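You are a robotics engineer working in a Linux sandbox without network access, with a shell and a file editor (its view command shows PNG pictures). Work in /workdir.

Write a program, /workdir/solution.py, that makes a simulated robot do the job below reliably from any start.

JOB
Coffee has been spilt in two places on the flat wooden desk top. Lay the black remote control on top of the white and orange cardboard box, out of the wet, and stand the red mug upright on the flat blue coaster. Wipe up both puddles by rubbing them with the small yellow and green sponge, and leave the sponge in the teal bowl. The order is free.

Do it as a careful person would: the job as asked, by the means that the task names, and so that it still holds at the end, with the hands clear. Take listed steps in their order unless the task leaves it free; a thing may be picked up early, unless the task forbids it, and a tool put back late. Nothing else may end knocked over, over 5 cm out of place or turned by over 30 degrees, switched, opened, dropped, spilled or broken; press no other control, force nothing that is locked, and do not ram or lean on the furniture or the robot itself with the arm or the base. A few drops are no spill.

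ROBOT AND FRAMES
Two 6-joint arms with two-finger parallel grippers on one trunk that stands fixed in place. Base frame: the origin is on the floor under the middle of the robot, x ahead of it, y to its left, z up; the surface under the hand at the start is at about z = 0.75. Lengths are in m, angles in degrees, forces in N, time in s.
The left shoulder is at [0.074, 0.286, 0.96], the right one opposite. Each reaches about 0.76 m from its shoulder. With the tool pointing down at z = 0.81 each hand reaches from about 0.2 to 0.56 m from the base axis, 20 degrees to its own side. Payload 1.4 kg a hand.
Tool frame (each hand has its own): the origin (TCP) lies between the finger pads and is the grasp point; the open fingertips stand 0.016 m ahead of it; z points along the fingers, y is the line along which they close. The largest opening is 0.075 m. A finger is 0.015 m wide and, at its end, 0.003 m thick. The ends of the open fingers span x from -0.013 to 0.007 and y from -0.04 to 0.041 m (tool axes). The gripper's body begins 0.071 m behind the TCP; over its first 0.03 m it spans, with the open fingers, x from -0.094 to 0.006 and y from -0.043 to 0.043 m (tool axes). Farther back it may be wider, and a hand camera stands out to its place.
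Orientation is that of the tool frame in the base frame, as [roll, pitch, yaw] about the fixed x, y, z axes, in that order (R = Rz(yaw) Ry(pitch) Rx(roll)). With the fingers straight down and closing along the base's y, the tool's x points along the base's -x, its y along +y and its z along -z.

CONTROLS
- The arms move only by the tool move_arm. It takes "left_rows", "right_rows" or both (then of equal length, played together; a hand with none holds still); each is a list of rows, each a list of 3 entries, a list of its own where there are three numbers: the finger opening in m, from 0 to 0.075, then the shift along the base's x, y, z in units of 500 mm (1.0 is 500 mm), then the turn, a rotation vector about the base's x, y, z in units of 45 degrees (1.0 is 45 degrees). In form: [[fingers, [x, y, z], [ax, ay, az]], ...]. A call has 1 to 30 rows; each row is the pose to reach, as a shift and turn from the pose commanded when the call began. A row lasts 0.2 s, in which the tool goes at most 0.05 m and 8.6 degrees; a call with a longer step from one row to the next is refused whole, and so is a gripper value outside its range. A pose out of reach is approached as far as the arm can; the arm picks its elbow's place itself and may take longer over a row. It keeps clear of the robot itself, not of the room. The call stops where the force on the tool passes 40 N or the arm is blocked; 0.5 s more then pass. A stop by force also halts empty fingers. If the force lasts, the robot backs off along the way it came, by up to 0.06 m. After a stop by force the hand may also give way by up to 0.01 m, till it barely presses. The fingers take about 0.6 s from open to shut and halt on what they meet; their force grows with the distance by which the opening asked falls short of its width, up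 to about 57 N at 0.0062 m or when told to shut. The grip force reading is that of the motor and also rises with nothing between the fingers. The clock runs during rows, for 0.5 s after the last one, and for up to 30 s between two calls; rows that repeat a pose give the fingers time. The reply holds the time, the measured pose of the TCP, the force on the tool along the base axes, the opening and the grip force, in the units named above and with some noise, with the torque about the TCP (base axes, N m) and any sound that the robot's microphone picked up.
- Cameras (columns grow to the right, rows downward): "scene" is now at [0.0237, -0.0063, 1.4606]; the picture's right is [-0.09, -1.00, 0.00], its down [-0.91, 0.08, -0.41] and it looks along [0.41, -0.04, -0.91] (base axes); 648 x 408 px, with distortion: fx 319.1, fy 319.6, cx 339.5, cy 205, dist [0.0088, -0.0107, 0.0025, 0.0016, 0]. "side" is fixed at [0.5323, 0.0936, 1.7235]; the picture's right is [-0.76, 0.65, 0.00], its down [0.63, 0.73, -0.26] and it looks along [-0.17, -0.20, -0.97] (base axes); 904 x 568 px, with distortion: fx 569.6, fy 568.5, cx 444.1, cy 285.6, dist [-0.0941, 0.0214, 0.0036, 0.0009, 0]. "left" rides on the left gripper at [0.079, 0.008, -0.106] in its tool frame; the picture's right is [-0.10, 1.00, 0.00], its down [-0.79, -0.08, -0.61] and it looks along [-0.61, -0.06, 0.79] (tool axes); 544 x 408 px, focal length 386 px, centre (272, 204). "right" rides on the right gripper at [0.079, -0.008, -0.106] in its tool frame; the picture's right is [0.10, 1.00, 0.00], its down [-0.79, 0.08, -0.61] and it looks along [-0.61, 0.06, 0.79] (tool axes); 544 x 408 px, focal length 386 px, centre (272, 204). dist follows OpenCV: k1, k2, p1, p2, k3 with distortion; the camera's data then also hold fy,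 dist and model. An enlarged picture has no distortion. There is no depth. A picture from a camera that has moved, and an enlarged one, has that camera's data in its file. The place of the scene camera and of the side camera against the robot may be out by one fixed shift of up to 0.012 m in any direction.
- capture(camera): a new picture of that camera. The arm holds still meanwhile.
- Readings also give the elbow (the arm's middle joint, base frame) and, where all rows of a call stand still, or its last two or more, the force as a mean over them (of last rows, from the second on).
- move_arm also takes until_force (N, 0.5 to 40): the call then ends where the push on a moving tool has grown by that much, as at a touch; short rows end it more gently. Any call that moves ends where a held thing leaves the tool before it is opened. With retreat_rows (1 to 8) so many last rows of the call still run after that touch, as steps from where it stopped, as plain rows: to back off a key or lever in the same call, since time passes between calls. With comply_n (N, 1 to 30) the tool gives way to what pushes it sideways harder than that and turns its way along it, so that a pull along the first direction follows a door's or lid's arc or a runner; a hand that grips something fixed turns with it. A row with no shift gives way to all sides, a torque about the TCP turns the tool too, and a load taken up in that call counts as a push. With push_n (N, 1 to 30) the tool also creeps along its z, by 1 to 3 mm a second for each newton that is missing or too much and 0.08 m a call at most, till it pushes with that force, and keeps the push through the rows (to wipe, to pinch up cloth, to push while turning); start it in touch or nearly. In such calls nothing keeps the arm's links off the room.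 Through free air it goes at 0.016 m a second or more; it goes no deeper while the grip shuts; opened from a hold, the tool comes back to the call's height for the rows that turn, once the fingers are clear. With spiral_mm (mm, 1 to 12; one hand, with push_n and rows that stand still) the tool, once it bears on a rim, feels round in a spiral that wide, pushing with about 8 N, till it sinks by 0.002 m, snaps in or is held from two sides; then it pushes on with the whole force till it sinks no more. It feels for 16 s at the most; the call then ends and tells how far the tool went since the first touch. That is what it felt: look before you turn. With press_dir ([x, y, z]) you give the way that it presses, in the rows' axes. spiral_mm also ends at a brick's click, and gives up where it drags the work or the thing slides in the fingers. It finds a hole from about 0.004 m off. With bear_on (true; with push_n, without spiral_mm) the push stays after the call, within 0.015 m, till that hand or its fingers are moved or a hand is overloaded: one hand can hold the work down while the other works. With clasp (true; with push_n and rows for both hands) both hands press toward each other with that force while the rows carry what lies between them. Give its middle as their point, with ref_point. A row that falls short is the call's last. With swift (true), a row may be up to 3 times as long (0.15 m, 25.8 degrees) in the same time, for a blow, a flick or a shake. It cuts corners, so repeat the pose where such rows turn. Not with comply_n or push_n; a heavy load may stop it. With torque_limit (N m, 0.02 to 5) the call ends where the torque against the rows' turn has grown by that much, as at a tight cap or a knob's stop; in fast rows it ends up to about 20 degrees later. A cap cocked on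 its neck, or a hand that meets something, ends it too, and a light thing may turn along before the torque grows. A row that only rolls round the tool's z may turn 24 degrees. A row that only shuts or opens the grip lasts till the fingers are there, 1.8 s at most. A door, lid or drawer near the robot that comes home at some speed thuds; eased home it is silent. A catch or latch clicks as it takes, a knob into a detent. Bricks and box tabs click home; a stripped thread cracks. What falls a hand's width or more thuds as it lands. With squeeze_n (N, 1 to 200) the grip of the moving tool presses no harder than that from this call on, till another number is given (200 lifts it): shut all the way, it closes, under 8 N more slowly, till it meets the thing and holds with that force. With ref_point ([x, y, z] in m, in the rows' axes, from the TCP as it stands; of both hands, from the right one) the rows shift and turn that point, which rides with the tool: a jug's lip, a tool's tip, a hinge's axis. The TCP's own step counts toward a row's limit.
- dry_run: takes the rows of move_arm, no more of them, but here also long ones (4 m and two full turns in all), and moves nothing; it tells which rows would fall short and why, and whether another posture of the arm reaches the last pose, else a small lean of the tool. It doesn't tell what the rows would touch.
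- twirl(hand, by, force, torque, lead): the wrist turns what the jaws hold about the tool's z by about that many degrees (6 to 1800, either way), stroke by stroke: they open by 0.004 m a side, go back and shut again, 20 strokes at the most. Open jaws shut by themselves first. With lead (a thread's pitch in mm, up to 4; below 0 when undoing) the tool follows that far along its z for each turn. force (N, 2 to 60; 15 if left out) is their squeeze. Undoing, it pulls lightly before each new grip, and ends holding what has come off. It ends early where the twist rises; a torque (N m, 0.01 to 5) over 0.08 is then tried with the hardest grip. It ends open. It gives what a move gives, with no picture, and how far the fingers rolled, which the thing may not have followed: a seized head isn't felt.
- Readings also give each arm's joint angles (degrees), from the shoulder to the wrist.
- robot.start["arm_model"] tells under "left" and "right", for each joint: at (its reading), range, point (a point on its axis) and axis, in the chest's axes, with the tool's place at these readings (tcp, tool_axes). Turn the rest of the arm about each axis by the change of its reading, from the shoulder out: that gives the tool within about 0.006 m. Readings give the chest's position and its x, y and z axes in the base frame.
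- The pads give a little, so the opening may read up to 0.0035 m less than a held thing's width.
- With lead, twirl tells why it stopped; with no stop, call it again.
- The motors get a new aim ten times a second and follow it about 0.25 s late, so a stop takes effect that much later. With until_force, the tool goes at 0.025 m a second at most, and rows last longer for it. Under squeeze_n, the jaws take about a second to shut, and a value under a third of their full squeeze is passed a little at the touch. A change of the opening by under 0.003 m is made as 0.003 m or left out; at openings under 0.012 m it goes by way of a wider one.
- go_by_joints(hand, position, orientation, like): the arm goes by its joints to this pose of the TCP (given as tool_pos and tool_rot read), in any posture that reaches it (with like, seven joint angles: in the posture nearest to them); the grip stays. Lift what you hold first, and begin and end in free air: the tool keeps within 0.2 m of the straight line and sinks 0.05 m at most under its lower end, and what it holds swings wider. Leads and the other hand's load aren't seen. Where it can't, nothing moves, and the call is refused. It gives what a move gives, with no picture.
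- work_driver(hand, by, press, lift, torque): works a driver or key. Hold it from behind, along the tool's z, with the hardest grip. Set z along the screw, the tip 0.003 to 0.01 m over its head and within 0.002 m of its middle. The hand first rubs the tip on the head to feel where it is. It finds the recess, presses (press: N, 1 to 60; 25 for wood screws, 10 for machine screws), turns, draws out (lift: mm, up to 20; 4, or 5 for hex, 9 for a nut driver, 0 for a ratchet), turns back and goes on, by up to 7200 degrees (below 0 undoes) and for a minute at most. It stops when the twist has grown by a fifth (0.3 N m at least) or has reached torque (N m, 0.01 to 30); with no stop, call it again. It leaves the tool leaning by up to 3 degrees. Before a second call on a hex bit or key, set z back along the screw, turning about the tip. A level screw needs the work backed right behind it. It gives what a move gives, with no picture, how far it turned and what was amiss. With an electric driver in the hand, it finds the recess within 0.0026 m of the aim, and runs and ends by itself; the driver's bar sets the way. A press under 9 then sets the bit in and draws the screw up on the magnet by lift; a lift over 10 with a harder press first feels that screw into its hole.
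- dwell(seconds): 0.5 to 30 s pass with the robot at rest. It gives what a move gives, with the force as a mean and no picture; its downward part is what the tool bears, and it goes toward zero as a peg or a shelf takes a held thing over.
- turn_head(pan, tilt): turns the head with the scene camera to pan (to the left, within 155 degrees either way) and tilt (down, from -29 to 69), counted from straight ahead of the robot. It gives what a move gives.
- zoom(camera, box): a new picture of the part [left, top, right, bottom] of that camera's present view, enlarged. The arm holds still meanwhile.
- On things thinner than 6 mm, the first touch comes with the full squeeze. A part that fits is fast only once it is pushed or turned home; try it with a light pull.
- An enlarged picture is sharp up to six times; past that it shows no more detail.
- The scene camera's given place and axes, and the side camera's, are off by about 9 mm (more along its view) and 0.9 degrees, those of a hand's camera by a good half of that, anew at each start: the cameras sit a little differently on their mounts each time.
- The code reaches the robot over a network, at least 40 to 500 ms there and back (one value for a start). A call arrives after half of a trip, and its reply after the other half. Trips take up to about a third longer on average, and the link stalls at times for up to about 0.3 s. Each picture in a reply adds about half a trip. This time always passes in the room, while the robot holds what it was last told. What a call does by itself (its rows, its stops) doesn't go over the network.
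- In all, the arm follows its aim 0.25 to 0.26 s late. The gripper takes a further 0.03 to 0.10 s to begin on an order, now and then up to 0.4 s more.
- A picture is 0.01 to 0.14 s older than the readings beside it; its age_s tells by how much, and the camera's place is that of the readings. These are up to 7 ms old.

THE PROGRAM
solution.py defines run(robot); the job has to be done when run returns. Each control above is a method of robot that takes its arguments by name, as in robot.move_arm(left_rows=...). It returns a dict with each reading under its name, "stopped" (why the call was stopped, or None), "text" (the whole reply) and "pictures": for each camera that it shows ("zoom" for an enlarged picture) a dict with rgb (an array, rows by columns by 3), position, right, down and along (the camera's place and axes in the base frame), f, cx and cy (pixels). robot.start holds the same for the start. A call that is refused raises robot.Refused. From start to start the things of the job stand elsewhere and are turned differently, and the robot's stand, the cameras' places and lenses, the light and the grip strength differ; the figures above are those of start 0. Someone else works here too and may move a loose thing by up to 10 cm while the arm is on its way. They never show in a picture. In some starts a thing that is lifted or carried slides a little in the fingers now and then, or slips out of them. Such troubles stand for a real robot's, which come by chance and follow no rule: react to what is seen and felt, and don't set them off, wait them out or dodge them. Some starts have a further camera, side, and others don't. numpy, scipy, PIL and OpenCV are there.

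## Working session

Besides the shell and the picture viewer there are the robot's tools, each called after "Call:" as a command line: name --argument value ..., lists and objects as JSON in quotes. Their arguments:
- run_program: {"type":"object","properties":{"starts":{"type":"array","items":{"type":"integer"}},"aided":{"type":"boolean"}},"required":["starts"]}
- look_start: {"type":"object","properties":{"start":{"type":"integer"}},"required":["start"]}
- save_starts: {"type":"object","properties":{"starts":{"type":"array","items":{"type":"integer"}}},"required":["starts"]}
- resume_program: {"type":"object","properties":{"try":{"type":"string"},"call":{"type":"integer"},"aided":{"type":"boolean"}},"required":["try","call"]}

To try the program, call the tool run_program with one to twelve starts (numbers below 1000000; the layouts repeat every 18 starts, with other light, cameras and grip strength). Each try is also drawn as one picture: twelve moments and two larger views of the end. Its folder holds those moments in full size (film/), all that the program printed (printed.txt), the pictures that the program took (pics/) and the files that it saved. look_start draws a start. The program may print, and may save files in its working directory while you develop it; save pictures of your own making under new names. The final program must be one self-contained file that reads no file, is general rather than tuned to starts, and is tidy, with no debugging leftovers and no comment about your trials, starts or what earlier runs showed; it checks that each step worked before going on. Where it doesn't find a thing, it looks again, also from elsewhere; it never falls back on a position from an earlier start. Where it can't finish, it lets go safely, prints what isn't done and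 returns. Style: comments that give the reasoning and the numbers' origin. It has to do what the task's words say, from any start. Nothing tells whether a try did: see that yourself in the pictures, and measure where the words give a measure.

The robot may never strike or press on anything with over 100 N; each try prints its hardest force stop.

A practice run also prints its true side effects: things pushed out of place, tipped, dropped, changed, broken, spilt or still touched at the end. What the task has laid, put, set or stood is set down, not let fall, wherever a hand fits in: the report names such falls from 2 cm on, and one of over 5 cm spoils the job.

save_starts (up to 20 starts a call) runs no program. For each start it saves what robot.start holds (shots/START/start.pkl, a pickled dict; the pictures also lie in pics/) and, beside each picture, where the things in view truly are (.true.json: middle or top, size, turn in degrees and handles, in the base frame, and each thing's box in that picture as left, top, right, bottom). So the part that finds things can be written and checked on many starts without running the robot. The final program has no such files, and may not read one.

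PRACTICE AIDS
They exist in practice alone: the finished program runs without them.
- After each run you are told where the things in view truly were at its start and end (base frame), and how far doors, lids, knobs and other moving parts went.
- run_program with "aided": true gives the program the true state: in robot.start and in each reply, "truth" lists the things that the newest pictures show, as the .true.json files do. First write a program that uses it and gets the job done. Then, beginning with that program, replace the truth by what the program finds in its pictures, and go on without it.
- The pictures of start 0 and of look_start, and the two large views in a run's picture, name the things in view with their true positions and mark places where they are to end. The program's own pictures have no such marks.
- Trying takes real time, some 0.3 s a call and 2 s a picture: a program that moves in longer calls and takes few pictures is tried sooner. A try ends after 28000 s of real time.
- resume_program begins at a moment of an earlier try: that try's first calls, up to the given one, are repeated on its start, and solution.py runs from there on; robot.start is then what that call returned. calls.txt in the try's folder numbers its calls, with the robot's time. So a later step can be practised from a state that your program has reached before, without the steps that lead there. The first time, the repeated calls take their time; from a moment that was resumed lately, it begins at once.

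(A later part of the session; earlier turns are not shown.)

Call:
run_program --starts '[205,201,208,209,217,212,215,206,211,204,225,46]' --aided true

```text
start 205: the program ran to its end; ended at 298 s after 219 calls; force stops 0; side effects: none; picture: runs/019_start205/film.png
truly, at the start (base frame, m): remote control middle [0.455, -0.005, 0.76], turned -83.0 degrees; thermal box middle [0.43, 0.17, 0.783], turned -90.0 degrees; mug middle [0.326, 0.126, 0.8], turned 87.0 degrees; printed coaster middle [0.574, 0.204, 0.76], turned 116.0 degrees; sponge middle [0.288, -0.182, 0.766]; food bowl middle [0.482, -0.246, 0.771], turned 88.0 degrees; remote control dimmer key middle [0.451, -0.015, 0.771], slid to -0.0 (shut 0.0, open 0.002); remote control brighter key middle [0.474, 0.006, 0.771], slid to -0.0 (shut 0.0, open 0.002); remote control input key middle [0.501, -0.009, 0.771], slid to -0.0 (shut 0.0, open 0.002); remote control power key middle [0.521, 0.012, 0.771], slid to -0.0 (shut 0.0, open 0.002); black keyboard mute key middle [0.4, 0.372, 0.774], slid to -0.0 (shut 0.0, open 0.004); leather wallet middle [0.613, -0.087, 0.757]; black keyboard number pad enter key middle [0.419, 0.372, 0.774], slid to -0.0 (shut 0.0, open 0.004); lower boom arm middle [0.6, -0.406, 1.029], turned to -0.0 degrees (shut -25.0, open 20.0); black keyboard number pad dot key middle [0.4, 0.391, 0.774], slid to -0.0 (shut 0.0, open 0.004); upper boom arm middle [0.598, -0.118, 1.251], turned to -0.0 degrees (shut -20.0, open 45.0)
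truly, at the end (base frame, m): remote control middle [0.438, 0.174, 0.823], turned 180.0 degrees; thermal box middle [0.43, 0.17, 0.783], turned -90.0 degrees; mug middle [0.577, 0.226, 0.814], turned 71.0 degrees; printed coaster middle [0.574, 0.204, 0.76], turned 116.0 degrees; sponge middle [0.481, -0.247, 0.779]; food bowl middle [0.482, -0.246, 0.771], turned 88.0 degrees; gamepad right stick middle [0.302, 0.498, 0.799], turned to -0.0 degrees (shut -20.0, open 20.0); gamepad two key middle [0.325, 0.474, 0.79], slid to -0.0 (shut 0.0, open 0.002); gamepad one key middle [0.33, 0.489, 0.79], slid to -0.0 (shut 0.0, open 0.002); gamepad left stick middle [0.293, 0.541, 0.799], turned to -0.0 degrees (shut -20.0, open 20.0); gamepad pause key middle [0.324, 0.525, 0.791], slid to -0.0 (shut 0.0, open 0.002); gamepad middle [0.291, 0.519, 0.773], turned -78.0 degrees; gamepad cross key middle [0.31, 0.568, 0.791], slid to -0.0 (shut 0.0, open 0.002); black keyboard right key middle [0.399, 0.429, 0.774], slid to -0.0 (shut 0.0, open 0.004); black keyboard down key middle [0.398, 0.448, 0.774], slid to -0.0 (shut 0.0, open 0.004); black keyboard number pad zero key middle [0.399, 0.41, 0.774], slid to -0.0 (shut 0.0, open 0.004)
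truly, parts that move: remote control dimmer key slides from 0 (shut) to 2 (open) mm: -0 at the start, -0 to -0 on the way, -0 at the end; remote control brighter key slides from 0 (shut) to 2 (open) mm: -0 at the start, -0 to -0 on the way, -0 at the end; remote control input key slides from 0 (shut) to 2 (open) mm: -0 at the start, -0 to -0 on the way, -0 at the end; remote control power key slides from 0 (shut) to 2 (open) mm: -0 at the start, -0 to -0 on the way, -0 at the end; black keyboard mute key slides from 0 (shut) to 4 (open) mm: -0 at the start, -0 to -0 on the way, -0 at the end; black keyboard number pad enter key slides from 0 (shut) to 4 (open) mm: -0 at the start, -0 to -0 on the way, -0 at the end; lower boom arm turns from -25 (shut) to 20 (open) degrees: -0 at the start, -0 to -0 on the way, -0 at the end; black keyboard number pad dot key slides from 0 (shut) to 4 (open) mm: -0 at the start, -0 to -0 on the way, -0 at the end
All is done.

start 201: the program ran to its end; ended at 313 s after 213 calls; force stops 0; side effects: none; picture: runs/019_start201/film.png
truly, at the start (base frame, m): remote control middle [0.49, 0.05, 0.76], turned -90.0 degrees; thermal box middle [0.482, 0.183, 0.783], turned 86.0 degrees; mug middle [0.352, 0.247, 0.8], turned -56.0 degrees; printed coaster middle [0.61, 0.15, 0.76], turned -176.0 degrees; sponge middle [0.361, -0.19, 0.766]; food bowl middle [0.505, -0.214, 0.771], turned 7.0 degrees; remote control dimmer key middle [0.485, 0.041, 0.771], slid to -0.0 (shut 0.0, open 0.002); remote control brighter key middle [0.51, 0.059, 0.771], slid to -0.0 (shut 0.0, open 0.002); remote control input key middle [0.535, 0.041, 0.771], slid to -0.0 (shut 0.0, open 0.002); remote control power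 key middle [0.558, 0.059, 0.771], slid to -0.0 (shut 0.0, open 0.002); black keyboard mute key middle [0.45, 0.422, 0.774], slid to -0.0 (shut 0.0, open 0.004); black keyboard number pad enter key middle [0.469, 0.422, 0.774], slid to -0.0 (shut 0.0, open 0.004); black keyboard number pad dot key middle [0.45, 0.441, 0.774], slid to -0.0 (shut 0.0, open 0.004); black keyboard calc key middle [0.488, 0.423, 0.774], slid to -0.0 (shut 0.0, open 0.004); black keyboard number pad three key middle [0.469, 0.441, 0.774], slid to -0.0 (shut 0.0, open 0.004); black keyboard number pad zero key middle [0.449, 0.46, 0.774], slid to -0.0 (shut 0.0, open 0.004)
truly, at the end (base frame, m): remote control middle [0.491, 0.173, 0.823], turned -10.0 degrees; thermal box middle [0.482, 0.184, 0.783], turned 86.0 degrees; mug middle [0.625, 0.15, 0.814], turned 16.0 degrees; printed coaster middle [0.61, 0.15, 0.76], turned -176.0 degrees; sponge middle [0.514, -0.21, 0.774]; food bowl middle [0.514, -0.211, 0.771], turned 7.0 degrees; gamepad right stick middle [0.352, 0.548, 0.799], turned to -0.0 degrees (shut -20.0, open 20.0); gamepad two key middle [0.375, 0.524, 0.79], slid to -0.0 (shut 0.0, open 0.002); gamepad one key middle [0.38, 0.539, 0.79], slid to -0.0 (shut 0.0, open 0.002); gamepad left stick middle [0.343, 0.591, 0.799], turned to -0.0 degrees (shut -20.0, open 20.0); gamepad pause key middle [0.374, 0.575, 0.791], slid to -0.0 (shut 0.0, open 0.002); gamepad middle [0.341, 0.569, 0.773], turned -78.0 degrees; gamepad cross key middle [0.36, 0.618, 0.791], slid to -0.0 (shut 0.0, open 0.002); black keyboard number pad dot key middle [0.45, 0.441, 0.774], slid to -0.0 (shut 0.0, open 0.004); black keyboard number pad zero key middle [0.449, 0.46, 0.774], slid to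 -0.0 (shut 0.0, open 0.004); black keyboard mute key middle [0.45, 0.422, 0.774], slid to -0.0 (shut 0.0, open 0.004)
truly, parts that move: remote control dimmer key slides from 0 (shut) to 2 (open) mm: -0 at the start, -0 to -0 on the way, -0 at the end; remote control brighter key slides from 0 (shut) to 2 (open) mm: -0 at the start, -0 to -0 on the way, -0 at the end; remote control input key slides from 0 (shut) to 2 (open) mm: -0 at the start, -0 to -0 on the way, -0 at the end; remote control power key slides from 0 (shut) to 2 (open) mm: -0 at the start, -0 to -0 on the way, -0 at the end; black keyboard mute key slides from 0 (shut) to 4 (open) mm: -0 at the start, -0 to -0 on the way, -0 at the end; black keyboard number pad enter key slides from 0 (shut) to 4 (open) mm: -0 at the start, -0 to -0 on the way, -0 at the end; black keyboard number pad dot key slides from 0 (shut) to 4 (open) mm: -0 at the start, -0 to -0 on the way, -0 at the end; black keyboard calc key slides from 0 (shut) to 4 (open) mm: -0 at the start, -0 to -0 on the way, -0 at the end
While laying the remote on the box: the left hand has met something on its way down.
  STOP 190.1 stopped in row 2 (right hand): the held thing left the tool; the comma
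  STOP 220.7 stopped in row 4 (right hand): the held thing left the tool; the comma
  STOP 303.5 stopped in row 1 (right hand): the held thing left the tool; the comma
All is done.

start 208: the program ran to its end; ended at 245 s after 204 calls; force stops 0; side effects: none; picture: runs/019_start208/film.png
truly, at the start (base frame, m): remote control middle [0.49, 0.05, 0.76], turned -90.0 degrees; thermal box middle [0.474, 0.236, 0.783], turned 84.0 degrees; mug middle [0.345, 0.186, 0.8], turned -83.0 degrees; printed coaster middle [0.634, 0.221, 0.76], turned 127.0 degrees; sponge middle [0.332, -0.132, 0.766]; food bowl middle [0.499, -0.217, 0.771], turned 154.0 degrees; remote control dimmer key middle [0.485, 0.041, 0.771], slid to -0.0 (shut 0.0, open 0.002); black keyboard mute key middle [0.45, 0.422, 0.774], slid to -0.0 (shut 0.0, open 0.004); remote control brighter key middle [0.51, 0.059, 0.771], slid to -0.0 (shut 0.0, open 0.002); black keyboard number pad enter key middle [0.469, 0.422, 0.774], slid to -0.0 (shut 0.0, open 0.004); black keyboard number pad dot key middle [0.449, 0.441, 0.774], slid to -0.0 (shut 0.0, open 0.004); black keyboard calc key middle [0.488, 0.423, 0.774], slid to -0.0 (shut 0.0, open 0.004); black keyboard number pad three key middle [0.468, 0.441, 0.774], slid to -0.0 (shut 0.0, open 0.004); remote control input key middle [0.535, 0.041, 0.771], slid to -0.0 (shut 0.0, open 0.002); black keyboard number pad zero key middle [0.449, 0.46, 0.774], slid to -0.0 (shut 0.0, open 0.004); black keyboard plus key middle [0.507, 0.423, 0.774], slid to -0.0 (shut 0.0, open 0.004)
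truly, at the end (base frame, m): remote control middle [0.479, 0.223, 0.823], turned -9.0 degrees; thermal box middle [0.474, 0.236, 0.783], turned 84.0 degrees; mug middle [0.652, 0.224, 0.814], turned 14.0 degrees; printed coaster middle [0.634, 0.221, 0.76], turned 127.0 degrees; sponge middle [0.5, -0.219, 0.776]; food bowl middle [0.499, -0.217, 0.771], turned 154.0 degrees; gamepad right stick middle [0.352, 0.548, 0.799], turned to -0.0 degrees (shut -20.0, open 20.0); gamepad left stick middle [0.342, 0.591, 0.799], turned to -0.0 degrees (shut -20.0, open 20.0); gamepad pause key middle [0.373, 0.575, 0.791], slid to -0.0 (shut 0.0, open 0.002); gamepad middle [0.341, 0.569, 0.773], turned -78.0 degrees; gamepad cross key middle [0.36, 0.618, 0.791], slid to -0.0 (shut 0.0, open 0.002); black keyboard number pad dot key middle [0.45, 0.441, 0.774], slid to -0.0 (shut 0.0, open 0.004); black keyboard mute key middle [0.45, 0.422, 0.774], slid to -0.0 (shut 0.0, open 0.004); black keyboard number pad zero key middle [0.449, 0.46, 0.774], slid to -0.0 (shut 0.0, open 0.004); black keyboard right key middle [0.449, 0.479, 0.774], slid to -0.0 (shut 0.0, open 0.004); black keyboard down key middle [0.448, 0.498, 0.774], slid to -0.0 (shut 0.0, open 0.004)
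truly, parts that move: remote control dimmer key slides from 0 (shut) to 2 (open) mm: -0 at the start, -0 to -0 on the way, -0 at the end; black keyboard mute key slides from 0 (shut) to 4 (open) mm: -0 at the start, -0 to -0 on the way, -0 at the end; remote control brighter key slides from 0 (shut) to 2 (open) mm: -0 at the start, -0 to -0 on the way, -0 at the end; black keyboard number pad enter key slides from 0 (shut) to 4 (open) mm: -0 at the start, -0 to -0 on the way, -0 at the end; black keyboard number pad dot key slides from 0 (shut) to 4 (open) mm: -0 at the start, -0 to -0 on the way, -0 at the end; black keyboard calc key slides from 0 (shut) to 4 (open) mm: -0 at the start, -0 to -0 on the way, -0 at the end; black keyboard number pad three key slides from 0 (shut) to 4 (open) mm: -0 at the start, -0 to -0 on the way, -0 at the end; remote control input key slides from 0 (shut) to 2 (open) mm: -0 at the start, -0 to -0 on the way, -0 at the end
  STOP 144.5 stopped in row 4 (right hand): the held thing left the tool; the comma
  STOP 178.8 stopped in row 4 (right hand): the held thing left the tool; the comma
  STOP 204.0 stopped in row 3 (right hand): the held thing left the tool; the comma
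All is done.

start 209: the program ran to its end; ended at 249 s after 186 calls; force stops 0; side effects: none; picture: runs/019_start209/film.png
truly, at the start (base frame, m): remote control middle [0.579, 0.008, 0.76], turned -87.0 degrees; thermal box middle [0.38, 0.239, 0.783], turned -153.0 degrees; mug middle [0.399, 0.079, 0.8], turned 156.0 degrees; printed coaster middle [0.567, 0.172, 0.76], turned 160.0 degrees; sponge middle [0.282, -0.16, 0.766]; food bowl middle [0.386, -0.316, 0.771], turned -4.0 degrees; black keyboard mute key middle [0.4, 0.372, 0.774], slid to -0.0 (shut 0.0, open 0.004); remote control dimmer key middle [0.574, -0.001, 0.771], slid to -0.0 (shut 0.0, open 0.002); black keyboard number pad enter key middle [0.419, 0.372, 0.774], slid to -0.0 (shut 0.0, open 0.004); black keyboard calc key middle [0.438, 0.373, 0.774], slid to -0.0 (shut 0.0, open 0.004); black keyboard number pad dot key middle [0.4, 0.391, 0.774], slid to -0.0 (shut 0.0, open 0.004); remote control brighter key middle [0.598, 0.018, 0.771], slid to -0.0 (shut 0.0, open 0.002); black keyboard plus key middle [0.457, 0.373, 0.774], slid to -0.0 (shut 0.0, open 0.004); black keyboard number pad three key middle [0.419, 0.391, 0.774], slid to -0.0 (shut 0.0, open 0.004); black keyboard number pad six key middle [0.438, 0.392, 0.774], slid to -0.0 (shut 0.0, open 0.004); black keyboard number pad minus key middle [0.476, 0.374, 0.774], slid to -0.0 (shut 0.0, open 0.004)
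truly, at the end (base frame, m): remote control middle [0.38, 0.239, 0.823], turned -63.0 degrees; thermal box middle [0.38, 0.239, 0.783], turned -153.0 degrees; mug middle [0.552, 0.171, 0.814], turned -174.0 degrees; printed coaster middle [0.567, 0.172, 0.76], turned 160.0 degrees; sponge middle [0.386, -0.316, 0.779]; food bowl middle [0.386, -0.315, 0.771], turned -3.0 degrees; gamepad right stick middle [0.302, 0.498, 0.799], turned to -0.0 degrees (shut -20.0, open 20.0); gamepad two key middle [0.325, 0.474, 0.79], slid to -0.0 (shut 0.0, open 0.002); gamepad one key middle [0.33, 0.49, 0.79], slid to -0.0 (shut 0.0, open 0.002); gamepad left stick middle [0.293, 0.541, 0.799], turned to -0.0 degrees (shut -20.0, open 20.0); gamepad pause key middle [0.324, 0.525, 0.791], slid to -0.0 (shut 0.0, open 0.002); gamepad middle [0.291, 0.519, 0.773], turned -78.0 degrees; gamepad cross key middle [0.31, 0.568, 0.791], slid to -0.0 (shut 0.0, open 0.002); black keyboard right key middle [0.399, 0.429, 0.774], slid to -0.0 (shut 0.0, open 0.004); black keyboard down key middle [0.398, 0.448, 0.774], slid to -0.0 (shut 0.0, open 0.004); black keyboard number pad zero key middle [0.399, 0.41, 0.774], slid to -0.0 (shut 0.0, open 0.004)
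truly, parts that move: black keyboard mute key slides from 0 (shut) to 4 (open) mm: -0 at the start, -0 to -0 on the way, -0 at the end; remote control dimmer key slides from 0 (shut) to 2 (open) mm: -0 at the start, -0 to -0 on the way, -0 at the end; black keyboard number pad enter key slides from 0 (shut) to 4 (open) mm: -0 at the start, -0 to -0 on the way, -0 at the end; black keyboard calc key slides from 0 (shut) to 4 (open) mm: -0 at the start, -0 to -0 on the way, -0 at the end; black keyboard number pad dot key slides from 0 (shut) to 4 (open) mm: -0 at the start, -0 to -0 on the way, -0 at the end; remote control brighter key slides from 0 (shut) to 2 (open) mm: -0 at the start, -0 to -0 on the way, -0 at the end; black keyboard plus key slides from 0 (shut) to 4 (open) mm: -0 at the start, -0 to -0 on the way, -0 at the end; black keyboard number pad three key slides from 0 (shut) to 4 (open) mm: -0 at the start, -0 to -0 on the way, -0 at the end
While laying the remote on the box: there is no way to take the remote where it has to go.
While laying the remote on the box: there is no way to take the remote where it has to go.
While laying the remote on the box: there is no way to take the remote where it has to go.
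While laying the remote on the box: there is no way to take the remote where it has to go.
While laying the remote on the box: there is no way to take the remote where it has to go.
  STOP 147.1 stopped in row 2 (right hand): the held thing left the tool; the comma
All is done.

start 217: the program ran to its end; ended at 356 s after 231 calls; force stops 0; side effects: none; picture: runs/019_start217/film.png
truly, at the start (base frame, m): remote control middle [0.44, -0.015, 0.76], turned -88.0 degrees; thermal box middle [0.459, 0.183, 0.783], turned -71.0 degrees; mug middle [0.312, 0.164, 0.8], turned -5.0 degrees; printed coaster middle [0.606, 0.127, 0.76], turned -2.0 degrees; sponge middle [0.287, -0.198, 0.766]; food bowl middle [0.503, -0.259, 0.771], turned -8.0 degrees; remote control dimmer key middle [0.435, -0.024, 0.771], slid to -0.0 (shut 0.0, open 0.002); remote control brighter key middle [0.46, -0.005, 0.771], slid to -0.0 (shut 0.0, open 0.002); remote control input key middle [0.485, -0.022, 0.771], slid to -0.0 (shut 0.0, open 0.002); remote control power key middle [0.508, -0.003, 0.771], slid to -0.0 (shut 0.0, open 0.002); black keyboard mute key middle [0.4, 0.372, 0.774], slid to -0.0 (shut 0.0, open 0.004); black keyboard number pad enter key middle [0.419, 0.372, 0.774], slid to -0.0 (shut 0.0, open 0.004); black keyboard calc key middle [0.438, 0.373, 0.774], slid to -0.0 (shut 0.0, open 0.004); black keyboard number pad dot key middle [0.4, 0.391, 0.774], slid to -0.0 (shut 0.0, open 0.004); black keyboard plus key middle [0.457, 0.373, 0.774], slid to -0.0 (shut 0.0, open 0.004); black keyboard number pad three key middle [0.419, 0.391, 0.774], slid to -0.0 (shut 0.0, open 0.004)
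truly, at the end (base frame, m): remote control middle [0.474, 0.189, 0.823], turned -163.0 degrees; thermal box middle [0.459, 0.183, 0.783], turned -71.0 degrees; mug middle [0.61, 0.144, 0.814], turned 74.0 degrees; printed coaster middle [0.606, 0.127, 0.76], turned -2.0 degrees; sponge middle [0.502, -0.259, 0.78]; food bowl middle [0.503, -0.259, 0.771], turned -8.0 degrees; gamepad right stick middle [0.302, 0.498, 0.799], turned to -0.0 degrees (shut -20.0, open 20.0); gamepad left stick middle [0.293, 0.541, 0.799], turned to -0.0 degrees (shut -20.0, open 20.0); gamepad one key middle [0.33, 0.489, 0.79], slid to -0.0 (shut 0.0, open 0.002); gamepad pause key middle [0.324, 0.525, 0.791], slid to -0.0 (shut 0.0, open 0.002); gamepad middle [0.291, 0.519, 0.773], turned -78.0 degrees; gamepad cross key middle [0.31, 0.568, 0.791], slid to -0.0 (shut 0.0, open 0.002); black keyboard right key middle [0.399, 0.429, 0.774], slid to -0.0 (shut 0.0, open 0.004); black keyboard down key middle [0.398, 0.448, 0.774], slid to -0.0 (shut 0.0, open 0.004); black keyboard number pad zero key middle [0.399, 0.41, 0.774], slid to -0.0 (shut 0.0, open 0.004); black keyboard left key middle [0.398, 0.467, 0.774], slid to -0.0 (shut 0.0, open 0.004)
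truly, parts that move: remote control dimmer key slides from 0 (shut) to 2 (open) mm: -0 at the start, -0 to -0 on the way, -0 at the end; remote control brighter key slides from 0 (shut) to 2 (open) mm: -0 at the start, -0 to -0 on the way, -0 at the end; remote control input key slides from 0 (shut) to 2 (open) mm: -0 at the start, -0 to -0 on the way, -0 at the end; remote control power key slides from 0 (shut) to 2 (open) mm: -0 at the start, -0 to -0 on the way, -0 at the end; black keyboard mute key slides from 0 (shut) to 4 (open) mm: -0 at the start, -0 to -0 on the way, -0 at the end; black keyboard number pad enter key slides from 0 (shut) to 4 (open) mm: -0 at the start, -0 to -0 on the way, -0 at the end; black keyboard calc key slides from 0 (shut) to 4 (open) mm: -0 at the start, -0 to -0 on the way, -0 at the end; black keyboard number pad dot key slides from 0 (shut) to 4 (open) mm: -0 at the start, -0 to -0 on the way, -0 at the end
While laying the remote on the box: there is no way to take the remote where it has to go.
While laying the remote on the box: there is no way to take the remote where it has to go.
While laying the remote on the box: there is no way to take the remote where it has to go.
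While laying the remote on the box: there is no way to take the remote where it has to go.
While laying the remote on the box: there is no way to take the remote where it has to go.
Not done: laying the remote on the box.

start 212: the program ran to its end; ended at 249 s after 205 calls; force stops 0; side effects: none; picture: runs/019_start212/film.png
truly, at the start (base frame, m): remote control middle [0.444, -0.056, 0.76], turned 91.0 degrees; thermal box middle [0.436, 0.194, 0.783], turned -91.0 degrees; mug middle [0.315, 0.145, 0.8], turned 77.0 degrees; printed coaster middle [0.569, 0.144, 0.76], turned 6.0 degrees; sponge middle [0.308, -0.219, 0.766]; food bowl middle [0.527, -0.308, 0.771], turned 105.0 degrees; remote control power key middle [0.376, -0.066, 0.771], slid to -0.0 (shut 0.0, open 0.002); remote control input key middle [0.399, -0.048, 0.771], slid to -0.0 (shut 0.0, open 0.002); remote control brighter key middle [0.424, -0.065, 0.771], slid to -0.0 (shut 0.0, open 0.002); remote control dimmer key middle [0.449, -0.047, 0.771], slid to -0.0 (shut 0.0, open 0.002); black keyboard mute key middle [0.4, 0.322, 0.774], slid to -0.0 (shut 0.0, open 0.004); black keyboard number pad enter key middle [0.419, 0.322, 0.774], slid to -0.0 (shut 0.0, open 0.004); black keyboard number pad dot key middle [0.4, 0.341, 0.774], slid to -0.0 (shut 0.0, open 0.004); black keyboard calc key middle [0.438, 0.323, 0.774], slid to -0.0 (shut 0.0, open 0.004); black keyboard number pad three key middle [0.419, 0.341, 0.774], slid to -0.0 (shut 0.0, open 0.004); black keyboard plus key middle [0.457, 0.323, 0.774], slid to -0.0 (shut 0.0, open 0.004)
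truly, at the end (base frame, m): remote control middle [0.44, 0.197, 0.823], turned 0.0 degrees; thermal box middle [0.436, 0.194, 0.783], turned -91.0 degrees; mug middle [0.555, 0.145, 0.814], turned 163.0 degrees; printed coaster middle [0.569, 0.144, 0.76], turned 6.0 degrees; sponge middle [0.528, -0.31, 0.777]; food bowl middle [0.527, -0.308, 0.771], turned 105.0 degrees; gamepad right stick middle [0.302, 0.448, 0.799], turned to 0.0 degrees (shut -20.0, open 20.0); gamepad left stick middle [0.293, 0.491, 0.799], turned to 0.0 degrees (shut -20.0, open 20.0); gamepad two key middle [0.325, 0.424, 0.79], slid to -0.0 (shut 0.0, open 0.002); gamepad one key middle [0.33, 0.44, 0.79], slid to -0.0 (shut 0.0, open 0.002); gamepad pause key middle [0.324, 0.475, 0.791], slid to -0.0 (shut 0.0, open 0.002); gamepad cross key middle [0.31, 0.518, 0.791], slid to -0.0 (shut 0.0, open 0.002); gamepad middle [0.291, 0.469, 0.773], turned -78.0 degrees; black keyboard right ctrl key middle [0.397, 0.436, 0.774], slid to -0.0 (shut 0.0, open 0.004); black keyboard left key middle [0.398, 0.417, 0.774], slid to -0.0 (shut 0.0, open 0.004); black keyboard fn key middle [0.397, 0.455, 0.774], slid to -0.0 (shut 0.0, open 0.004)
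truly, parts that move: remote control power key slides from 0 (shut) to 2 (open) mm: -0 at the start, -0 to -0 on the way, -0 at the end; remote control input key slides from 0 (shut) to 2 (open) mm: -0 at the start, -0 to -0 on the way, -0 at the end; remote control brighter key slides from 0 (shut) to 2 (open) mm: -0 at the start, -0 to -0 on the way, -0 at the end; remote control dimmer key slides from 0 (shut) to 2 (open) mm: -0 at the start, -0 to -0 on the way, -0 at the end; black keyboard mute key slides from 0 (shut) to 4 (open) mm: -0 at the start, -0 to -0 on the way, -0 at the end; black keyboard number pad enter key slides from 0 (shut) to 4 (open) mm: -0 at the start, -0 to -0 on the way, -0 at the end; black keyboard number pad dot key slides from 0 (shut) to 4 (open) mm: -0 at the start, -0 to -0 on the way, -0 at the end; black keyboard calc key slides from 0 (shut) to 4 (open) mm: -0 at the start, -0 to -0 on the way, -0 at the end
While standing the mug on the coaster: something has been moved.
All is done.

start 215: the program ran to its end; ended at 326 s after 207 calls; force stops 0; side effects: none; picture: runs/019_start215/film.png
truly, at the start (base frame, m): remote control middle [0.49, -0.05, 0.76], turned -90.0 degrees; thermal box middle [0.441, 0.185, 0.783], turned -148.0 degrees; mug middle [0.349, 0.027, 0.8], turned -90.0 degrees; printed coaster middle [0.65, 0.048, 0.76], turned -103.0 degrees; sponge middle [0.344, -0.279, 0.766]; food bowl middle [0.493, -0.31, 0.771], turned 98.0 degrees; remote control dimmer key middle [0.485, -0.059, 0.771], slid to -0.0 (shut 0.0, open 0.002); remote control brighter key middle [0.51, -0.041, 0.771], slid to -0.0 (shut 0.0, open 0.002); remote control input key middle [0.535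, -0.059, 0.771], slid to -0.0 (shut 0.0, open 0.002); remote control power key middle [0.558, -0.041, 0.771], slid to -0.0 (shut 0.0, open 0.002); black keyboard mute key middle [0.45, 0.322, 0.774], slid to -0.0 (shut 0.0, open 0.004); black keyboard number pad enter key middle [0.469, 0.322, 0.774], slid to -0.0 (shut 0.0, open 0.004); black keyboard number pad dot key middle [0.45, 0.341, 0.774], slid to -0.0 (shut 0.0, open 0.004); black keyboard calc key middle [0.488, 0.323, 0.774], slid to -0.0 (shut 0.0, open 0.004); black keyboard number pad three key middle [0.469, 0.341, 0.774], slid to -0.0 (shut 0.0, open 0.004); black keyboard number pad zero key middle [0.449, 0.36, 0.774], slid to -0.0 (shut 0.0, open 0.004)
truly, at the end (base frame, m): remote control middle [0.444, 0.184, 0.823], turned -58.0 degrees; thermal box middle [0.441, 0.185, 0.783], turned -148.0 degrees; mug middle [0.664, 0.043, 0.814], turned -20.0 degrees; printed coaster middle [0.65, 0.048, 0.76], turned -103.0 degrees; sponge middle [0.494, -0.309, 0.773]; food bowl middle [0.493, -0.31, 0.771], turned 98.0 degrees; gamepad right stick middle [0.352, 0.448, 0.799], turned to -0.0 degrees (shut -20.0, open 20.0); gamepad left stick middle [0.343, 0.491, 0.799], turned to -0.0 degrees (shut -20.0, open 20.0); gamepad two key middle [0.375, 0.424, 0.79], slid to -0.0 (shut 0.0, open 0.002); gamepad pause key middle [0.374, 0.475, 0.791], slid to -0.0 (shut 0.0, open 0.002); gamepad one key middle [0.38, 0.439, 0.79], slid to -0.0 (shut 0.0, open 0.002); gamepad middle [0.341, 0.469, 0.773], turned -78.0 degrees; gamepad cross key middle [0.36, 0.518, 0.791], slid to -0.0 (shut 0.0, open 0.002); black keyboard right ctrl key middle [0.447, 0.436, 0.774], slid to -0.0 (shut 0.0, open 0.004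); black keyboard fn key middle [0.447, 0.455, 0.774], slid to -0.0 (shut 0.0, open 0.004); black keyboard left key middle [0.448, 0.417, 0.774], slid to -0.0 (shut 0.0, open 0.004)
truly, parts that move: remote control dimmer key slides from 0 (shut) to 2 (open) mm: -0 at the start, -0 to -0 on the way, -0 at the end; remote control brighter key slides from 0 (shut) to 2 (open) mm: -0 at the start, -0 to -0 on the way, -0 at the end; remote control input key slides from 0 (shut) to 2 (open) mm: -0 at the start, -0 to -0 on the way, -0 at the end; remote control power key slides from 0 (shut) to 2 (open) mm: -0 at the start, -0 to -0 on the way, -0 at the end; black keyboard mute key slides from 0 (shut) to 4 (open) mm: -0 at the start, -0 to -0 on the way, -0 at the end; black keyboard number pad enter key slides from 0 (shut) to 4 (open) mm: -0 at the start, -0 to -0 on the way, -0 at the end; black keyboard number pad dot key slides from 0 (shut) to 4 (open) mm: -0 at the start, -0 to -0 on the way, -0 at the end; black keyboard calc key slides from 0 (shut) to 4 (open) mm: -0 at the start, -0 to -0 on the way, -0 at the end
While laying the remote on the box: there is no way to take the remote where it has to go.
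While laying the remote on the box: there is no way to take the remote where it has to go.
While laying the remote on the box: there is no way to take the remote where it has to go.
While laying the remote on the box: there is no way to take the remote where it has to go.
While laying the remote on the box: there is no way to take the remote where it has to go.
  STOP 207.1 stopped in row 1 (right hand): the held thing left the tool; the comma
Not done: laying the remote on the box.

start 206: the program ran to its end; ended at 291 s after 196 calls; force stops 0; side effects: none; picture: runs/019_start206/film.png
truly, at the start (base frame, m): remote control middle [0.49, -0.05, 0.76], turned -90.0 degrees; thermal box middle [0.387, 0.21, 0.783], turned -175.0 degrees; mug middle [0.391, 0.049, 0.8], turned -34.0 degrees; printed coaster middle [0.63, 0.135, 0.76], turned 55.0 degrees; sponge middle [0.34, -0.21, 0.766]; food bowl middle [0.438, -0.357, 0.771], turned -81.0 degrees; remote control dimmer key middle [0.485, -0.059, 0.771], slid to -0.0 (shut 0.0, open 0.002); remote control brighter key middle [0.51, -0.041, 0.771], slid to -0.0 (shut 0.0, open 0.002); remote control input key middle [0.535, -0.059, 0.771], slid to -0.0 (shut 0.0, open 0.002); black keyboard mute key middle [0.45, 0.322, 0.774], slid to -0.0 (shut 0.0, open 0.004); remote control power key middle [0.558, -0.041, 0.771], slid to -0.0 (shut 0.0, open 0.002); black keyboard number pad enter key middle [0.469, 0.322, 0.774], slid to -0.0 (shut 0.0, open 0.004); black keyboard number pad dot key middle [0.45, 0.341, 0.774], slid to -0.0 (shut 0.0, open 0.004); black keyboard calc key middle [0.488, 0.323, 0.774], slid to -0.0 (shut 0.0, open 0.004); black keyboard number pad three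 key middle [0.469, 0.341, 0.774], slid to -0.0 (shut 0.0, open 0.004); black keyboard number pad zero key middle [0.449, 0.36, 0.774], slid to -0.0 (shut 0.0, open 0.004)
truly, at the end (base frame, m): remote control middle [0.394, 0.202, 0.823], turned -88.0 degrees; thermal box middle [0.387, 0.21, 0.783], turned -175.0 degrees; mug middle [0.647, 0.124, 0.814], turned -34.0 degrees; printed coaster middle [0.63, 0.135, 0.76], turned 56.0 degrees; sponge middle [0.417, -0.365, 0.791]; food bowl middle [0.438, -0.357, 0.771], turned -81.0 degrees; gamepad right stick middle [0.352, 0.448, 0.799], turned to -0.0 degrees (shut -20.0, open 20.0); gamepad left stick middle [0.343, 0.491, 0.799], turned to -0.0 degrees (shut -20.0, open 20.0); gamepad two key middle [0.375, 0.424, 0.79], slid to -0.0 (shut 0.0, open 0.002); gamepad one key middle [0.38, 0.439, 0.79], slid to -0.0 (shut 0.0, open 0.002); gamepad pause key middle [0.374, 0.475, 0.791], slid to -0.0 (shut 0.0, open 0.002); gamepad middle [0.341, 0.469, 0.773], turned -78.0 degrees; gamepad cross key middle [0.36, 0.518, 0.791], slid to -0.0 (shut 0.0, open 0.002); black keyboard right ctrl key middle [0.447, 0.436, 0.774], slid to -0.0 (shut 0.0, open 0.004); black keyboard left key middle [0.448, 0.417, 0.774], slid to -0.0 (shut 0.0, open 0.004); black keyboard fn key middle [0.447, 0.455, 0.774], slid to -0.0 (shut 0.0, open 0.004)
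truly, parts that move: remote control dimmer key slides from 0 (shut) to 2 (open) mm: -0 at the start, -0 to -0 on the way, -0 at the end; remote control brighter key slides from 0 (shut) to 2 (open) mm: -0 at the start, -0 to -0 on the way, -0 at the end; remote control input key slides from 0 (shut) to 2 (open) mm: -0 at the start, -0 to -0 on the way, -0 at the end; black keyboard mute key slides from 0 (shut) to 4 (open) mm: -0 at the start, -0 to -0 on the way, -0 at the end; remote control power key slides from 0 (shut) to 2 (open) mm: -0 at the start, -0 to -0 on the way, -0 at the end; black keyboard number pad enter key slides from 0 (shut) to 4 (open) mm: -0 at the start, -0 to -0 on the way, -0 at the end; black keyboard number pad dot key slides from 0 (shut) to 4 (open) mm: -0 at the start, -0 to -0 on the way, -0 at the end; black keyboard calc key slides from 0 (shut) to 4 (open) mm: -0 at the start, -0 to -0 on the way, -0 at the end
All is done.

start 211: the program ran to its end; ended at 312 s after 208 calls; force stops 0; side effects: none; picture: runs/019_start211/film.png
truly, at the start (base frame, m): remote control middle [0.54, 0.0, 0.76], turned -90.0 degrees; thermal box middle [0.532, 0.147, 0.783], turned -80.0 degrees; mug middle [0.399, 0.077, 0.8], turned -90.0 degrees; printed coaster middle [0.683, 0.121, 0.76], turned -64.0 degrees; sponge middle [0.39, -0.203, 0.766]; food bowl middle [0.56, -0.266, 0.771], turned -77.0 degrees; remote control dimmer key middle [0.535, -0.009, 0.771], slid to -0.0 (shut 0.0, open 0.002); remote control brighter key middle [0.56, 0.009, 0.771], slid to -0.0 (shut 0.0, open 0.002); remote control input key middle [0.585, -0.009, 0.771], slid to -0.0 (shut 0.0, open 0.002); black keyboard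 mute key middle [0.5, 0.372, 0.774], slid to -0.0 (shut 0.0, open 0.004); remote control power key middle [0.608, 0.009, 0.771], slid to -0.0 (shut 0.0, open 0.002); black keyboard number pad enter key middle [0.519, 0.372, 0.774], slid to -0.0 (shut 0.0, open 0.004); black keyboard number pad dot key middle [0.5, 0.391, 0.774], slid to -0.0 (shut 0.0, open 0.004); black keyboard calc key middle [0.538, 0.373, 0.774], slid to -0.0 (shut 0.0, open 0.004); black keyboard number pad three key middle [0.519, 0.391, 0.774], slid to -0.0 (shut 0.0, open 0.004); black keyboard number pad zero key middle [0.499, 0.41, 0.774], slid to -0.0 (shut 0.0, open 0.004)
truly, at the end (base frame, m): remote control middle [0.546, 0.162, 0.823], turned -149.0 degrees; thermal box middle [0.532, 0.147, 0.783], turned -80.0 degrees; mug middle [0.681, 0.105, 0.814], turned -96.0 degrees; printed coaster middle [0.683, 0.121, 0.76], turned -64.0 degrees; sponge middle [0.56, -0.267, 0.778]; food bowl middle [0.56, -0.266, 0.771], turned -77.0 degrees; gamepad right stick middle [0.402, 0.498, 0.799], turned to -0.0 degrees (shut -20.0, open 20.0); gamepad left stick middle [0.393, 0.541, 0.799], turned to -0.0 degrees (shut -20.0, open 20.0); gamepad two key middle [0.425, 0.474, 0.79], slid to -0.0 (shut 0.0, open 0.002); gamepad one key middle [0.43, 0.489, 0.79], slid to -0.0 (shut 0.0, open 0.002); gamepad middle [0.391, 0.519, 0.773], turned -78.0 degrees; gamepad cross key middle [0.41, 0.568, 0.791], slid to -0.0 (shut 0.0, open 0.002); black keyboard down key middle [0.498, 0.448, 0.774], slid to -0.0 (shut 0.0, open 0.004); black keyboard right key middle [0.499, 0.429, 0.774], slid to -0.0 (shut 0.0, open 0.004); black keyboard left key middle [0.498, 0.467, 0.774], slid to -0.0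 (shut 0.0, open 0.004); black keyboard number pad zero key middle [0.499, 0.41, 0.774], slid to -0.0 (shut 0.0, open 0.004)
truly, parts that move: remote control dimmer key slides from 0 (shut) to 2 (open) mm: -0 at the start, -0 to -0 on the way, -0 at the end; remote control brighter key slides from 0 (shut) to 2 (open) mm: -0 at the start, -0 to -0 on the way, -0 at the end; remote control input key slides from 0 (shut) to 2 (open) mm: -0 at the start, -0 to -0 on the way, -0 at the end; black keyboard mute key slides from 0 (shut) to 4 (open) mm: -0 at the start, -0 to -0 on the way, -0 at the end; remote control power key slides from 0 (shut) to 2 (open) mm: -0 at the start, -0 to -0 on the way, -0 at the end; black keyboard number pad enter key slides from 0 (shut) to 4 (open) mm: -0 at the start, -0 to -0 on the way, -0 at the end; black keyboard number pad dot key slides from 0 (shut) to 4 (open) mm: -0 at the start, -0 to -0 on the way, -0 at the end; black keyboard calc key slides from 0 (shut) to 4 (open) mm: -0 at the start, -0 to -0 on the way, -0 at the end
  STOP 189.4 stopped in row 3 (right hand): the held thing left the tool; the comma
  STOP 225.3 stopped in row 4 (right hand): the held thing left the tool; the comma
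  STOP 230.8 stopped in row 4 (right hand): the held thing left the tool; the comma
All is done.

start 204: the program ran to its end; ended at 229 s after 181 calls; force stops 0; side effects: none; picture: runs/019_start204/film.png
truly, at the start (base frame, m): remote control middle [0.515, -0.05, 0.76], turned 92.0 degrees; thermal box middle [0.48, 0.12, 0.783], turned -90.0 degrees; mug middle [0.335, 0.176, 0.8], turned 140.0 degrees; printed coaster middle [0.597, 0.146, 0.76], turned 81.0 degrees; sponge middle [0.34, -0.21, 0.766]; food bowl middle [0.481, -0.315, 0.771], turned 23.0 degrees; remote control power key middle [0.447, -0.062, 0.771], slid to -0.0 (shut 0.0, open 0.002); remote control input key middle [0.47, -0.043, 0.771], slid to -0.0 (shut 0.0, open 0.002); remote control brighter key middle [0.495, -0.06, 0.771], slid to -0.0 (shut 0.0, open 0.002); black keyboard mute key middle [0.45, 0.322, 0.774], slid to -0.0 (shut 0.0, open 0.004); remote control dimmer key middle [0.52, -0.041, 0.771], slid to -0.0 (shut 0.0, open 0.002); black keyboard number pad enter key middle [0.469, 0.322, 0.774], slid to -0.0 (shut 0.0, open 0.004); black keyboard number pad dot key middle [0.45, 0.341, 0.774], slid to -0.0 (shut 0.0, open 0.004); black keyboard calc key middle [0.488, 0.323, 0.774], slid to -0.0 (shut 0.0, open 0.004); black keyboard number pad three key middle [0.469, 0.341, 0.774], slid to -0.0 (shut 0.0, open 0.004); black keyboard number pad zero key middle [0.449, 0.36, 0.774], slid to -0.0 (shut 0.0, open 0.004)
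truly, at the end (base frame, m): remote control middle [0.501, 0.131, 0.823], turned -3.0 degrees; thermal box middle [0.48, 0.12, 0.783], turned -90.0 degrees; mug middle [0.592, 0.141, 0.814], turned -115.0 degrees; printed coaster middle [0.597, 0.146, 0.76], turned 81.0 degrees; sponge middle [0.481, -0.315, 0.775]; food bowl middle [0.481, -0.315, 0.771], turned 23.0 degrees; gamepad right stick middle [0.352, 0.448, 0.799], turned to -0.0 degrees (shut -20.0, open 20.0); gamepad left stick middle [0.343, 0.491, 0.799], turned to -0.0 degrees (shut -20.0, open 20.0); gamepad two key middle [0.375, 0.424, 0.79], slid to -0.0 (shut 0.0, open 0.002); gamepad one key middle [0.38, 0.439, 0.79], slid to -0.0 (shut 0.0, open 0.002); gamepad middle [0.341, 0.469, 0.773], turned -78.0 degrees; gamepad cross key middle [0.36, 0.518, 0.791], slid to -0.0 (shut 0.0, open 0.002); black keyboard right ctrl key middle [0.447, 0.436, 0.774], slid to -0.0 (shut 0.0, open 0.004); black keyboard left key middle [0.448, 0.417, 0.774], slid to -0.0 (shut 0.0, open 0.004); black keyboard fn key middle [0.447, 0.455, 0.774], slid to -0.0 (shut 0.0, open 0.004); black keyboard down key middle [0.448, 0.398, 0.774], slid to -0.0 (shut 0.0, open 0.004)
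truly, parts that move: remote control power key slides from 0 (shut) to 2 (open) mm: -0 at the start, -0 to -0 on the way, -0 at the end; remote control input key slides from 0 (shut) to 2 (open) mm: -0 at the start, -0 to -0 on the way, -0 at the end; remote control brighter key slides from 0 (shut) to 2 (open) mm: -0 at the start, -0 to -0 on the way, -0 at the end; black keyboard mute key slides from 0 (shut) to 4 (open) mm: -0 at the start, -0 to -0 on the way, -0 at the end; remote control dimmer key slides from 0 (shut) to 2 (open) mm: -0 at the start, -0 to -0 on the way, -0 at the end; black keyboard number pad enter key slides from 0 (shut) to 4 (open) mm: -0 at the start, -0 to -0 on the way, -0 at the end; black keyboard number pad dot key slides from 0 (shut) to 4 (open) mm: -0 at the start, -0 to -0 on the way, -0 at the end; black keyboard calc key slides from 0 (shut) to 4 (open) mm: -0 at the start, -0 to -0 on the way, -0 at the end
All is done.

start 225: the program ran to its end; ended at 288 s after 197 calls; force stops 0; side effects: none; picture: runs/019_start225/film.png
truly, at the start (base frame, m): remote control middle [0.54, 0.05, 0.76], turned -90.0 degrees; thermal box middle [0.525, 0.31, 0.783], turned -162.0 degrees; mug middle [0.402, 0.165, 0.8], turned 177.0 degrees; printed coaster middle [0.696, 0.173, 0.76], turned -105.0 degrees; sponge middle [0.406, -0.198, 0.766]; food bowl middle [0.555, -0.214, 0.771], turned -82.0 degrees; remote control dimmer key middle [0.535, 0.041, 0.771], slid to -0.0 (shut 0.0, open 0.002); remote control brighter key middle [0.56, 0.059, 0.771], slid to -0.0 (shut 0.0, open 0.002); remote control input key middle [0.585, 0.041, 0.771], slid to -0.0 (shut 0.0, open 0.002); remote control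 power key middle [0.608, 0.059, 0.771], slid to -0.0 (shut 0.0, open 0.002); black keyboard mute key middle [0.5, 0.422, 0.774], slid to -0.0 (shut 0.0, open 0.004); black keyboard number pad enter key middle [0.519, 0.422, 0.774], slid to -0.0 (shut 0.0, open 0.004); black keyboard number pad dot key middle [0.5, 0.441, 0.774], slid to -0.0 (shut 0.0, open 0.004); black keyboard calc key middle [0.538, 0.423, 0.774], slid to -0.0 (shut 0.0, open 0.004); black keyboard number pad three key middle [0.519, 0.441, 0.774], slid to -0.0 (shut 0.0, open 0.004); black keyboard number pad zero key middle [0.499, 0.46, 0.774], slid to -0.0 (shut 0.0, open 0.004)
truly, at the end (base frame, m): remote control middle [0.524, 0.293, 0.823], turned -71.0 degrees; thermal box middle [0.525, 0.31, 0.783], turned -162.0 degrees; mug middle [0.7, 0.159, 0.814], turned -103.0 degrees; printed coaster middle [0.696, 0.173, 0.76], turned -104.0 degrees; sponge middle [0.555, -0.214, 0.776]; food bowl middle [0.555, -0.214, 0.771], turned -82.0 degrees; gamepad right stick middle [0.402, 0.548, 0.799], turned to -0.0 degrees (shut -20.0, open 20.0); gamepad left stick middle [0.393, 0.591, 0.799], turned to -0.0 degrees (shut -20.0, open 20.0); gamepad middle [0.391, 0.569, 0.773], turned -78.0 degrees; gamepad pause key middle [0.424, 0.575, 0.791], slid to -0.0 (shut 0.0, open 0.002); gamepad cross key middle [0.41, 0.618, 0.791], slid to -0.0 (shut 0.0, open 0.002); black keyboard mute key middle [0.5, 0.422, 0.774], slid to -0.0 (shut 0.0, open 0.004); black keyboard number pad dot key middle [0.5, 0.441, 0.774], slid to -0.0 (shut 0.0, open 0.004); black keyboard number pad zero key middle [0.499, 0.46, 0.774], slid to -0.0 (shut 0.0, open 0.004); black keyboard right key middle [0.499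, 0.479, 0.774], slid to -0.0 (shut 0.0, open 0.004); black keyboard down key middle [0.498, 0.498, 0.774], slid to -0.0 (shut 0.0, open 0.004)
truly, parts that move: remote control dimmer key slides from 0 (shut) to 2 (open) mm: -0 at the start, -0 to -0 on the way, -0 at the end; remote control brighter key slides from 0 (shut) to 2 (open) mm: -0 at the start, -0 to -0 on the way, -0 at the end; remote control input key slides from 0 (shut) to 2 (open) mm: -0 at the start, -0 to -0 on the way, -0 at the end; remote control power key slides from 0 (shut) to 2 (open) mm: -0 at the start, -0 to -0 on the way, -0 at the end; black keyboard mute key slides from 0 (shut) to 4 (open) mm: -0 at the start, -0 to -0 on the way, -0 at the end; black keyboard number pad enter key slides from 0 (shut) to 4 (open) mm: -0 at the start, -0 to -0 on the way, -0 at the end; black keyboard number pad dot key slides from 0 (shut) to 4 (open) mm: -0 at the start, -0 to -0 on the way, -0 at the end; black keyboard calc key slides from 0 (shut) to 4 (open) mm: -0 at the start, -0 to -0 on the way, -0 at the end
  STOP 172.6 stopped in row 2 (right hand): the held thing left the tool; the comma
All is done.

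start 46: the program ran to its end; ended at 266 s after 203 calls; force stops 0; side effects: none; picture: runs/019_start46/film.png
truly, at the start (base frame, m): remote control middle [0.49, 0.05, 0.76], turned -90.0 degrees; thermal box middle [0.474, 0.236, 0.783], turned 84.0 degrees; mug middle [0.345, 0.186, 0.8], turned -83.0 degrees; printed coaster middle [0.634, 0.221, 0.76], turned 126.0 degrees; sponge middle [0.332, -0.132, 0.766]; food bowl middle [0.499, -0.217, 0.771], turned 154.0 degrees; remote control dimmer key middle [0.485, 0.041, 0.771], slid to -0.0 (shut 0.0, open 0.002); remote control brighter key middle [0.51, 0.059, 0.771], slid to -0.0 (shut 0.0, open 0.002); remote control input key middle [0.535, 0.041, 0.771], slid to -0.0 (shut 0.0, open 0.002); remote control power key middle [0.558, 0.059, 0.771], slid to -0.0 (shut 0.0, open 0.002); black keyboard mute key middle [0.45, 0.422, 0.774], slid to -0.0 (shut 0.0, open 0.004); black keyboard number pad enter key middle [0.469, 0.422, 0.774], slid to -0.0 (shut 0.0, open 0.004); black keyboard number pad dot key middle [0.45, 0.441, 0.774], slid to -0.0 (shut 0.0, open 0.004); black keyboard calc key middle [0.488, 0.423, 0.774], slid to -0.0 (shut 0.0, open 0.004); black keyboard number pad three key middle [0.469, 0.441, 0.774], slid to -0.0 (shut 0.0, open 0.004); black keyboard plus key middle [0.507, 0.423, 0.774], slid to -0.0 (shut 0.0, open 0.004)
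truly, at the end (base frame, m): remote control middle [0.48, 0.228, 0.823], turned -9.0 degrees; thermal box middle [0.474, 0.236, 0.783], turned 84.0 degrees; mug middle [0.655, 0.222, 0.814], turned 5.0 degrees; printed coaster middle [0.634, 0.221, 0.76], turned 127.0 degrees; sponge middle [0.499, -0.218, 0.776]; food bowl middle [0.499, -0.217, 0.771], turned 154.0 degrees; gamepad right stick middle [0.352, 0.548, 0.799], turned to -0.0 degrees (shut -20.0, open 20.0); gamepad two key middle [0.375, 0.524, 0.79], slid to -0.0 (shut 0.0, open 0.002); gamepad one key middle [0.38, 0.539, 0.79], slid to -0.0 (shut 0.0, open 0.002); gamepad left stick middle [0.343, 0.591, 0.799], turned to -0.0 degrees (shut -20.0, open 20.0); gamepad pause key middle [0.374, 0.575, 0.791], slid to -0.0 (shut 0.0, open 0.002); gamepad middle [0.341, 0.569, 0.773], turned -78.0 degrees; gamepad cross key middle [0.36, 0.618, 0.791], slid to -0.0 (shut 0.0, open 0.002); black keyboard number pad dot key middle [0.45, 0.441, 0.774], slid to -0.0 (shut 0.0, open 0.004); black keyboard mute key middle [0.45, 0.422, 0.774], slid to -0.0 (shut 0.0, open 0.004); black keyboard number pad zero key middle [0.449, 0.46, 0.774], slid to -0.0 (shut 0.0, open 0.004)
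truly, parts that move: remote control dimmer key slides from 0 (shut) to 2 (open) mm: -0 at the start, -0 to -0 on the way, -0 at the end; remote control brighter key slides from 0 (shut) to 2 (open) mm: -0 at the start, -0 to -0 on the way, -0 at the end; remote control input key slides from 0 (shut) to 2 (open) mm: -0 at the start, -0 to -0 on the way, -0 at the end; remote control power key slides from 0 (shut) to 2 (open) mm: -0 at the start, -0 to -0 on the way, -0 at the end; black keyboard mute key slides from 0 (shut) to 4 (open) mm: -0 at the start, -0 to -0 on the way, -0 at the end; black keyboard number pad enter key slides from 0 (shut) to 4 (open) mm: -0 at the start, -0 to -0 on the way, -0 at the end; black keyboard number pad dot key slides from 0 (shut) to 4 (open) mm: -0 at the start, -0 to -0 on the way, -0 at the end; black keyboard calc key slides from 0 (shut) to 4 (open) mm: -0 at the start, -0 to -0 on the way, -0 at the end
  STOP 158.7 stopped in row 4 (right hand): the held thing left the tool; the comma
  STOP 194.9 stopped in row 4 (right hand): the held thing left the tool; the comma
  STOP 221.8 stopped in row 3 (right hand): the held thing left the tool; the comma
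All is done.
```

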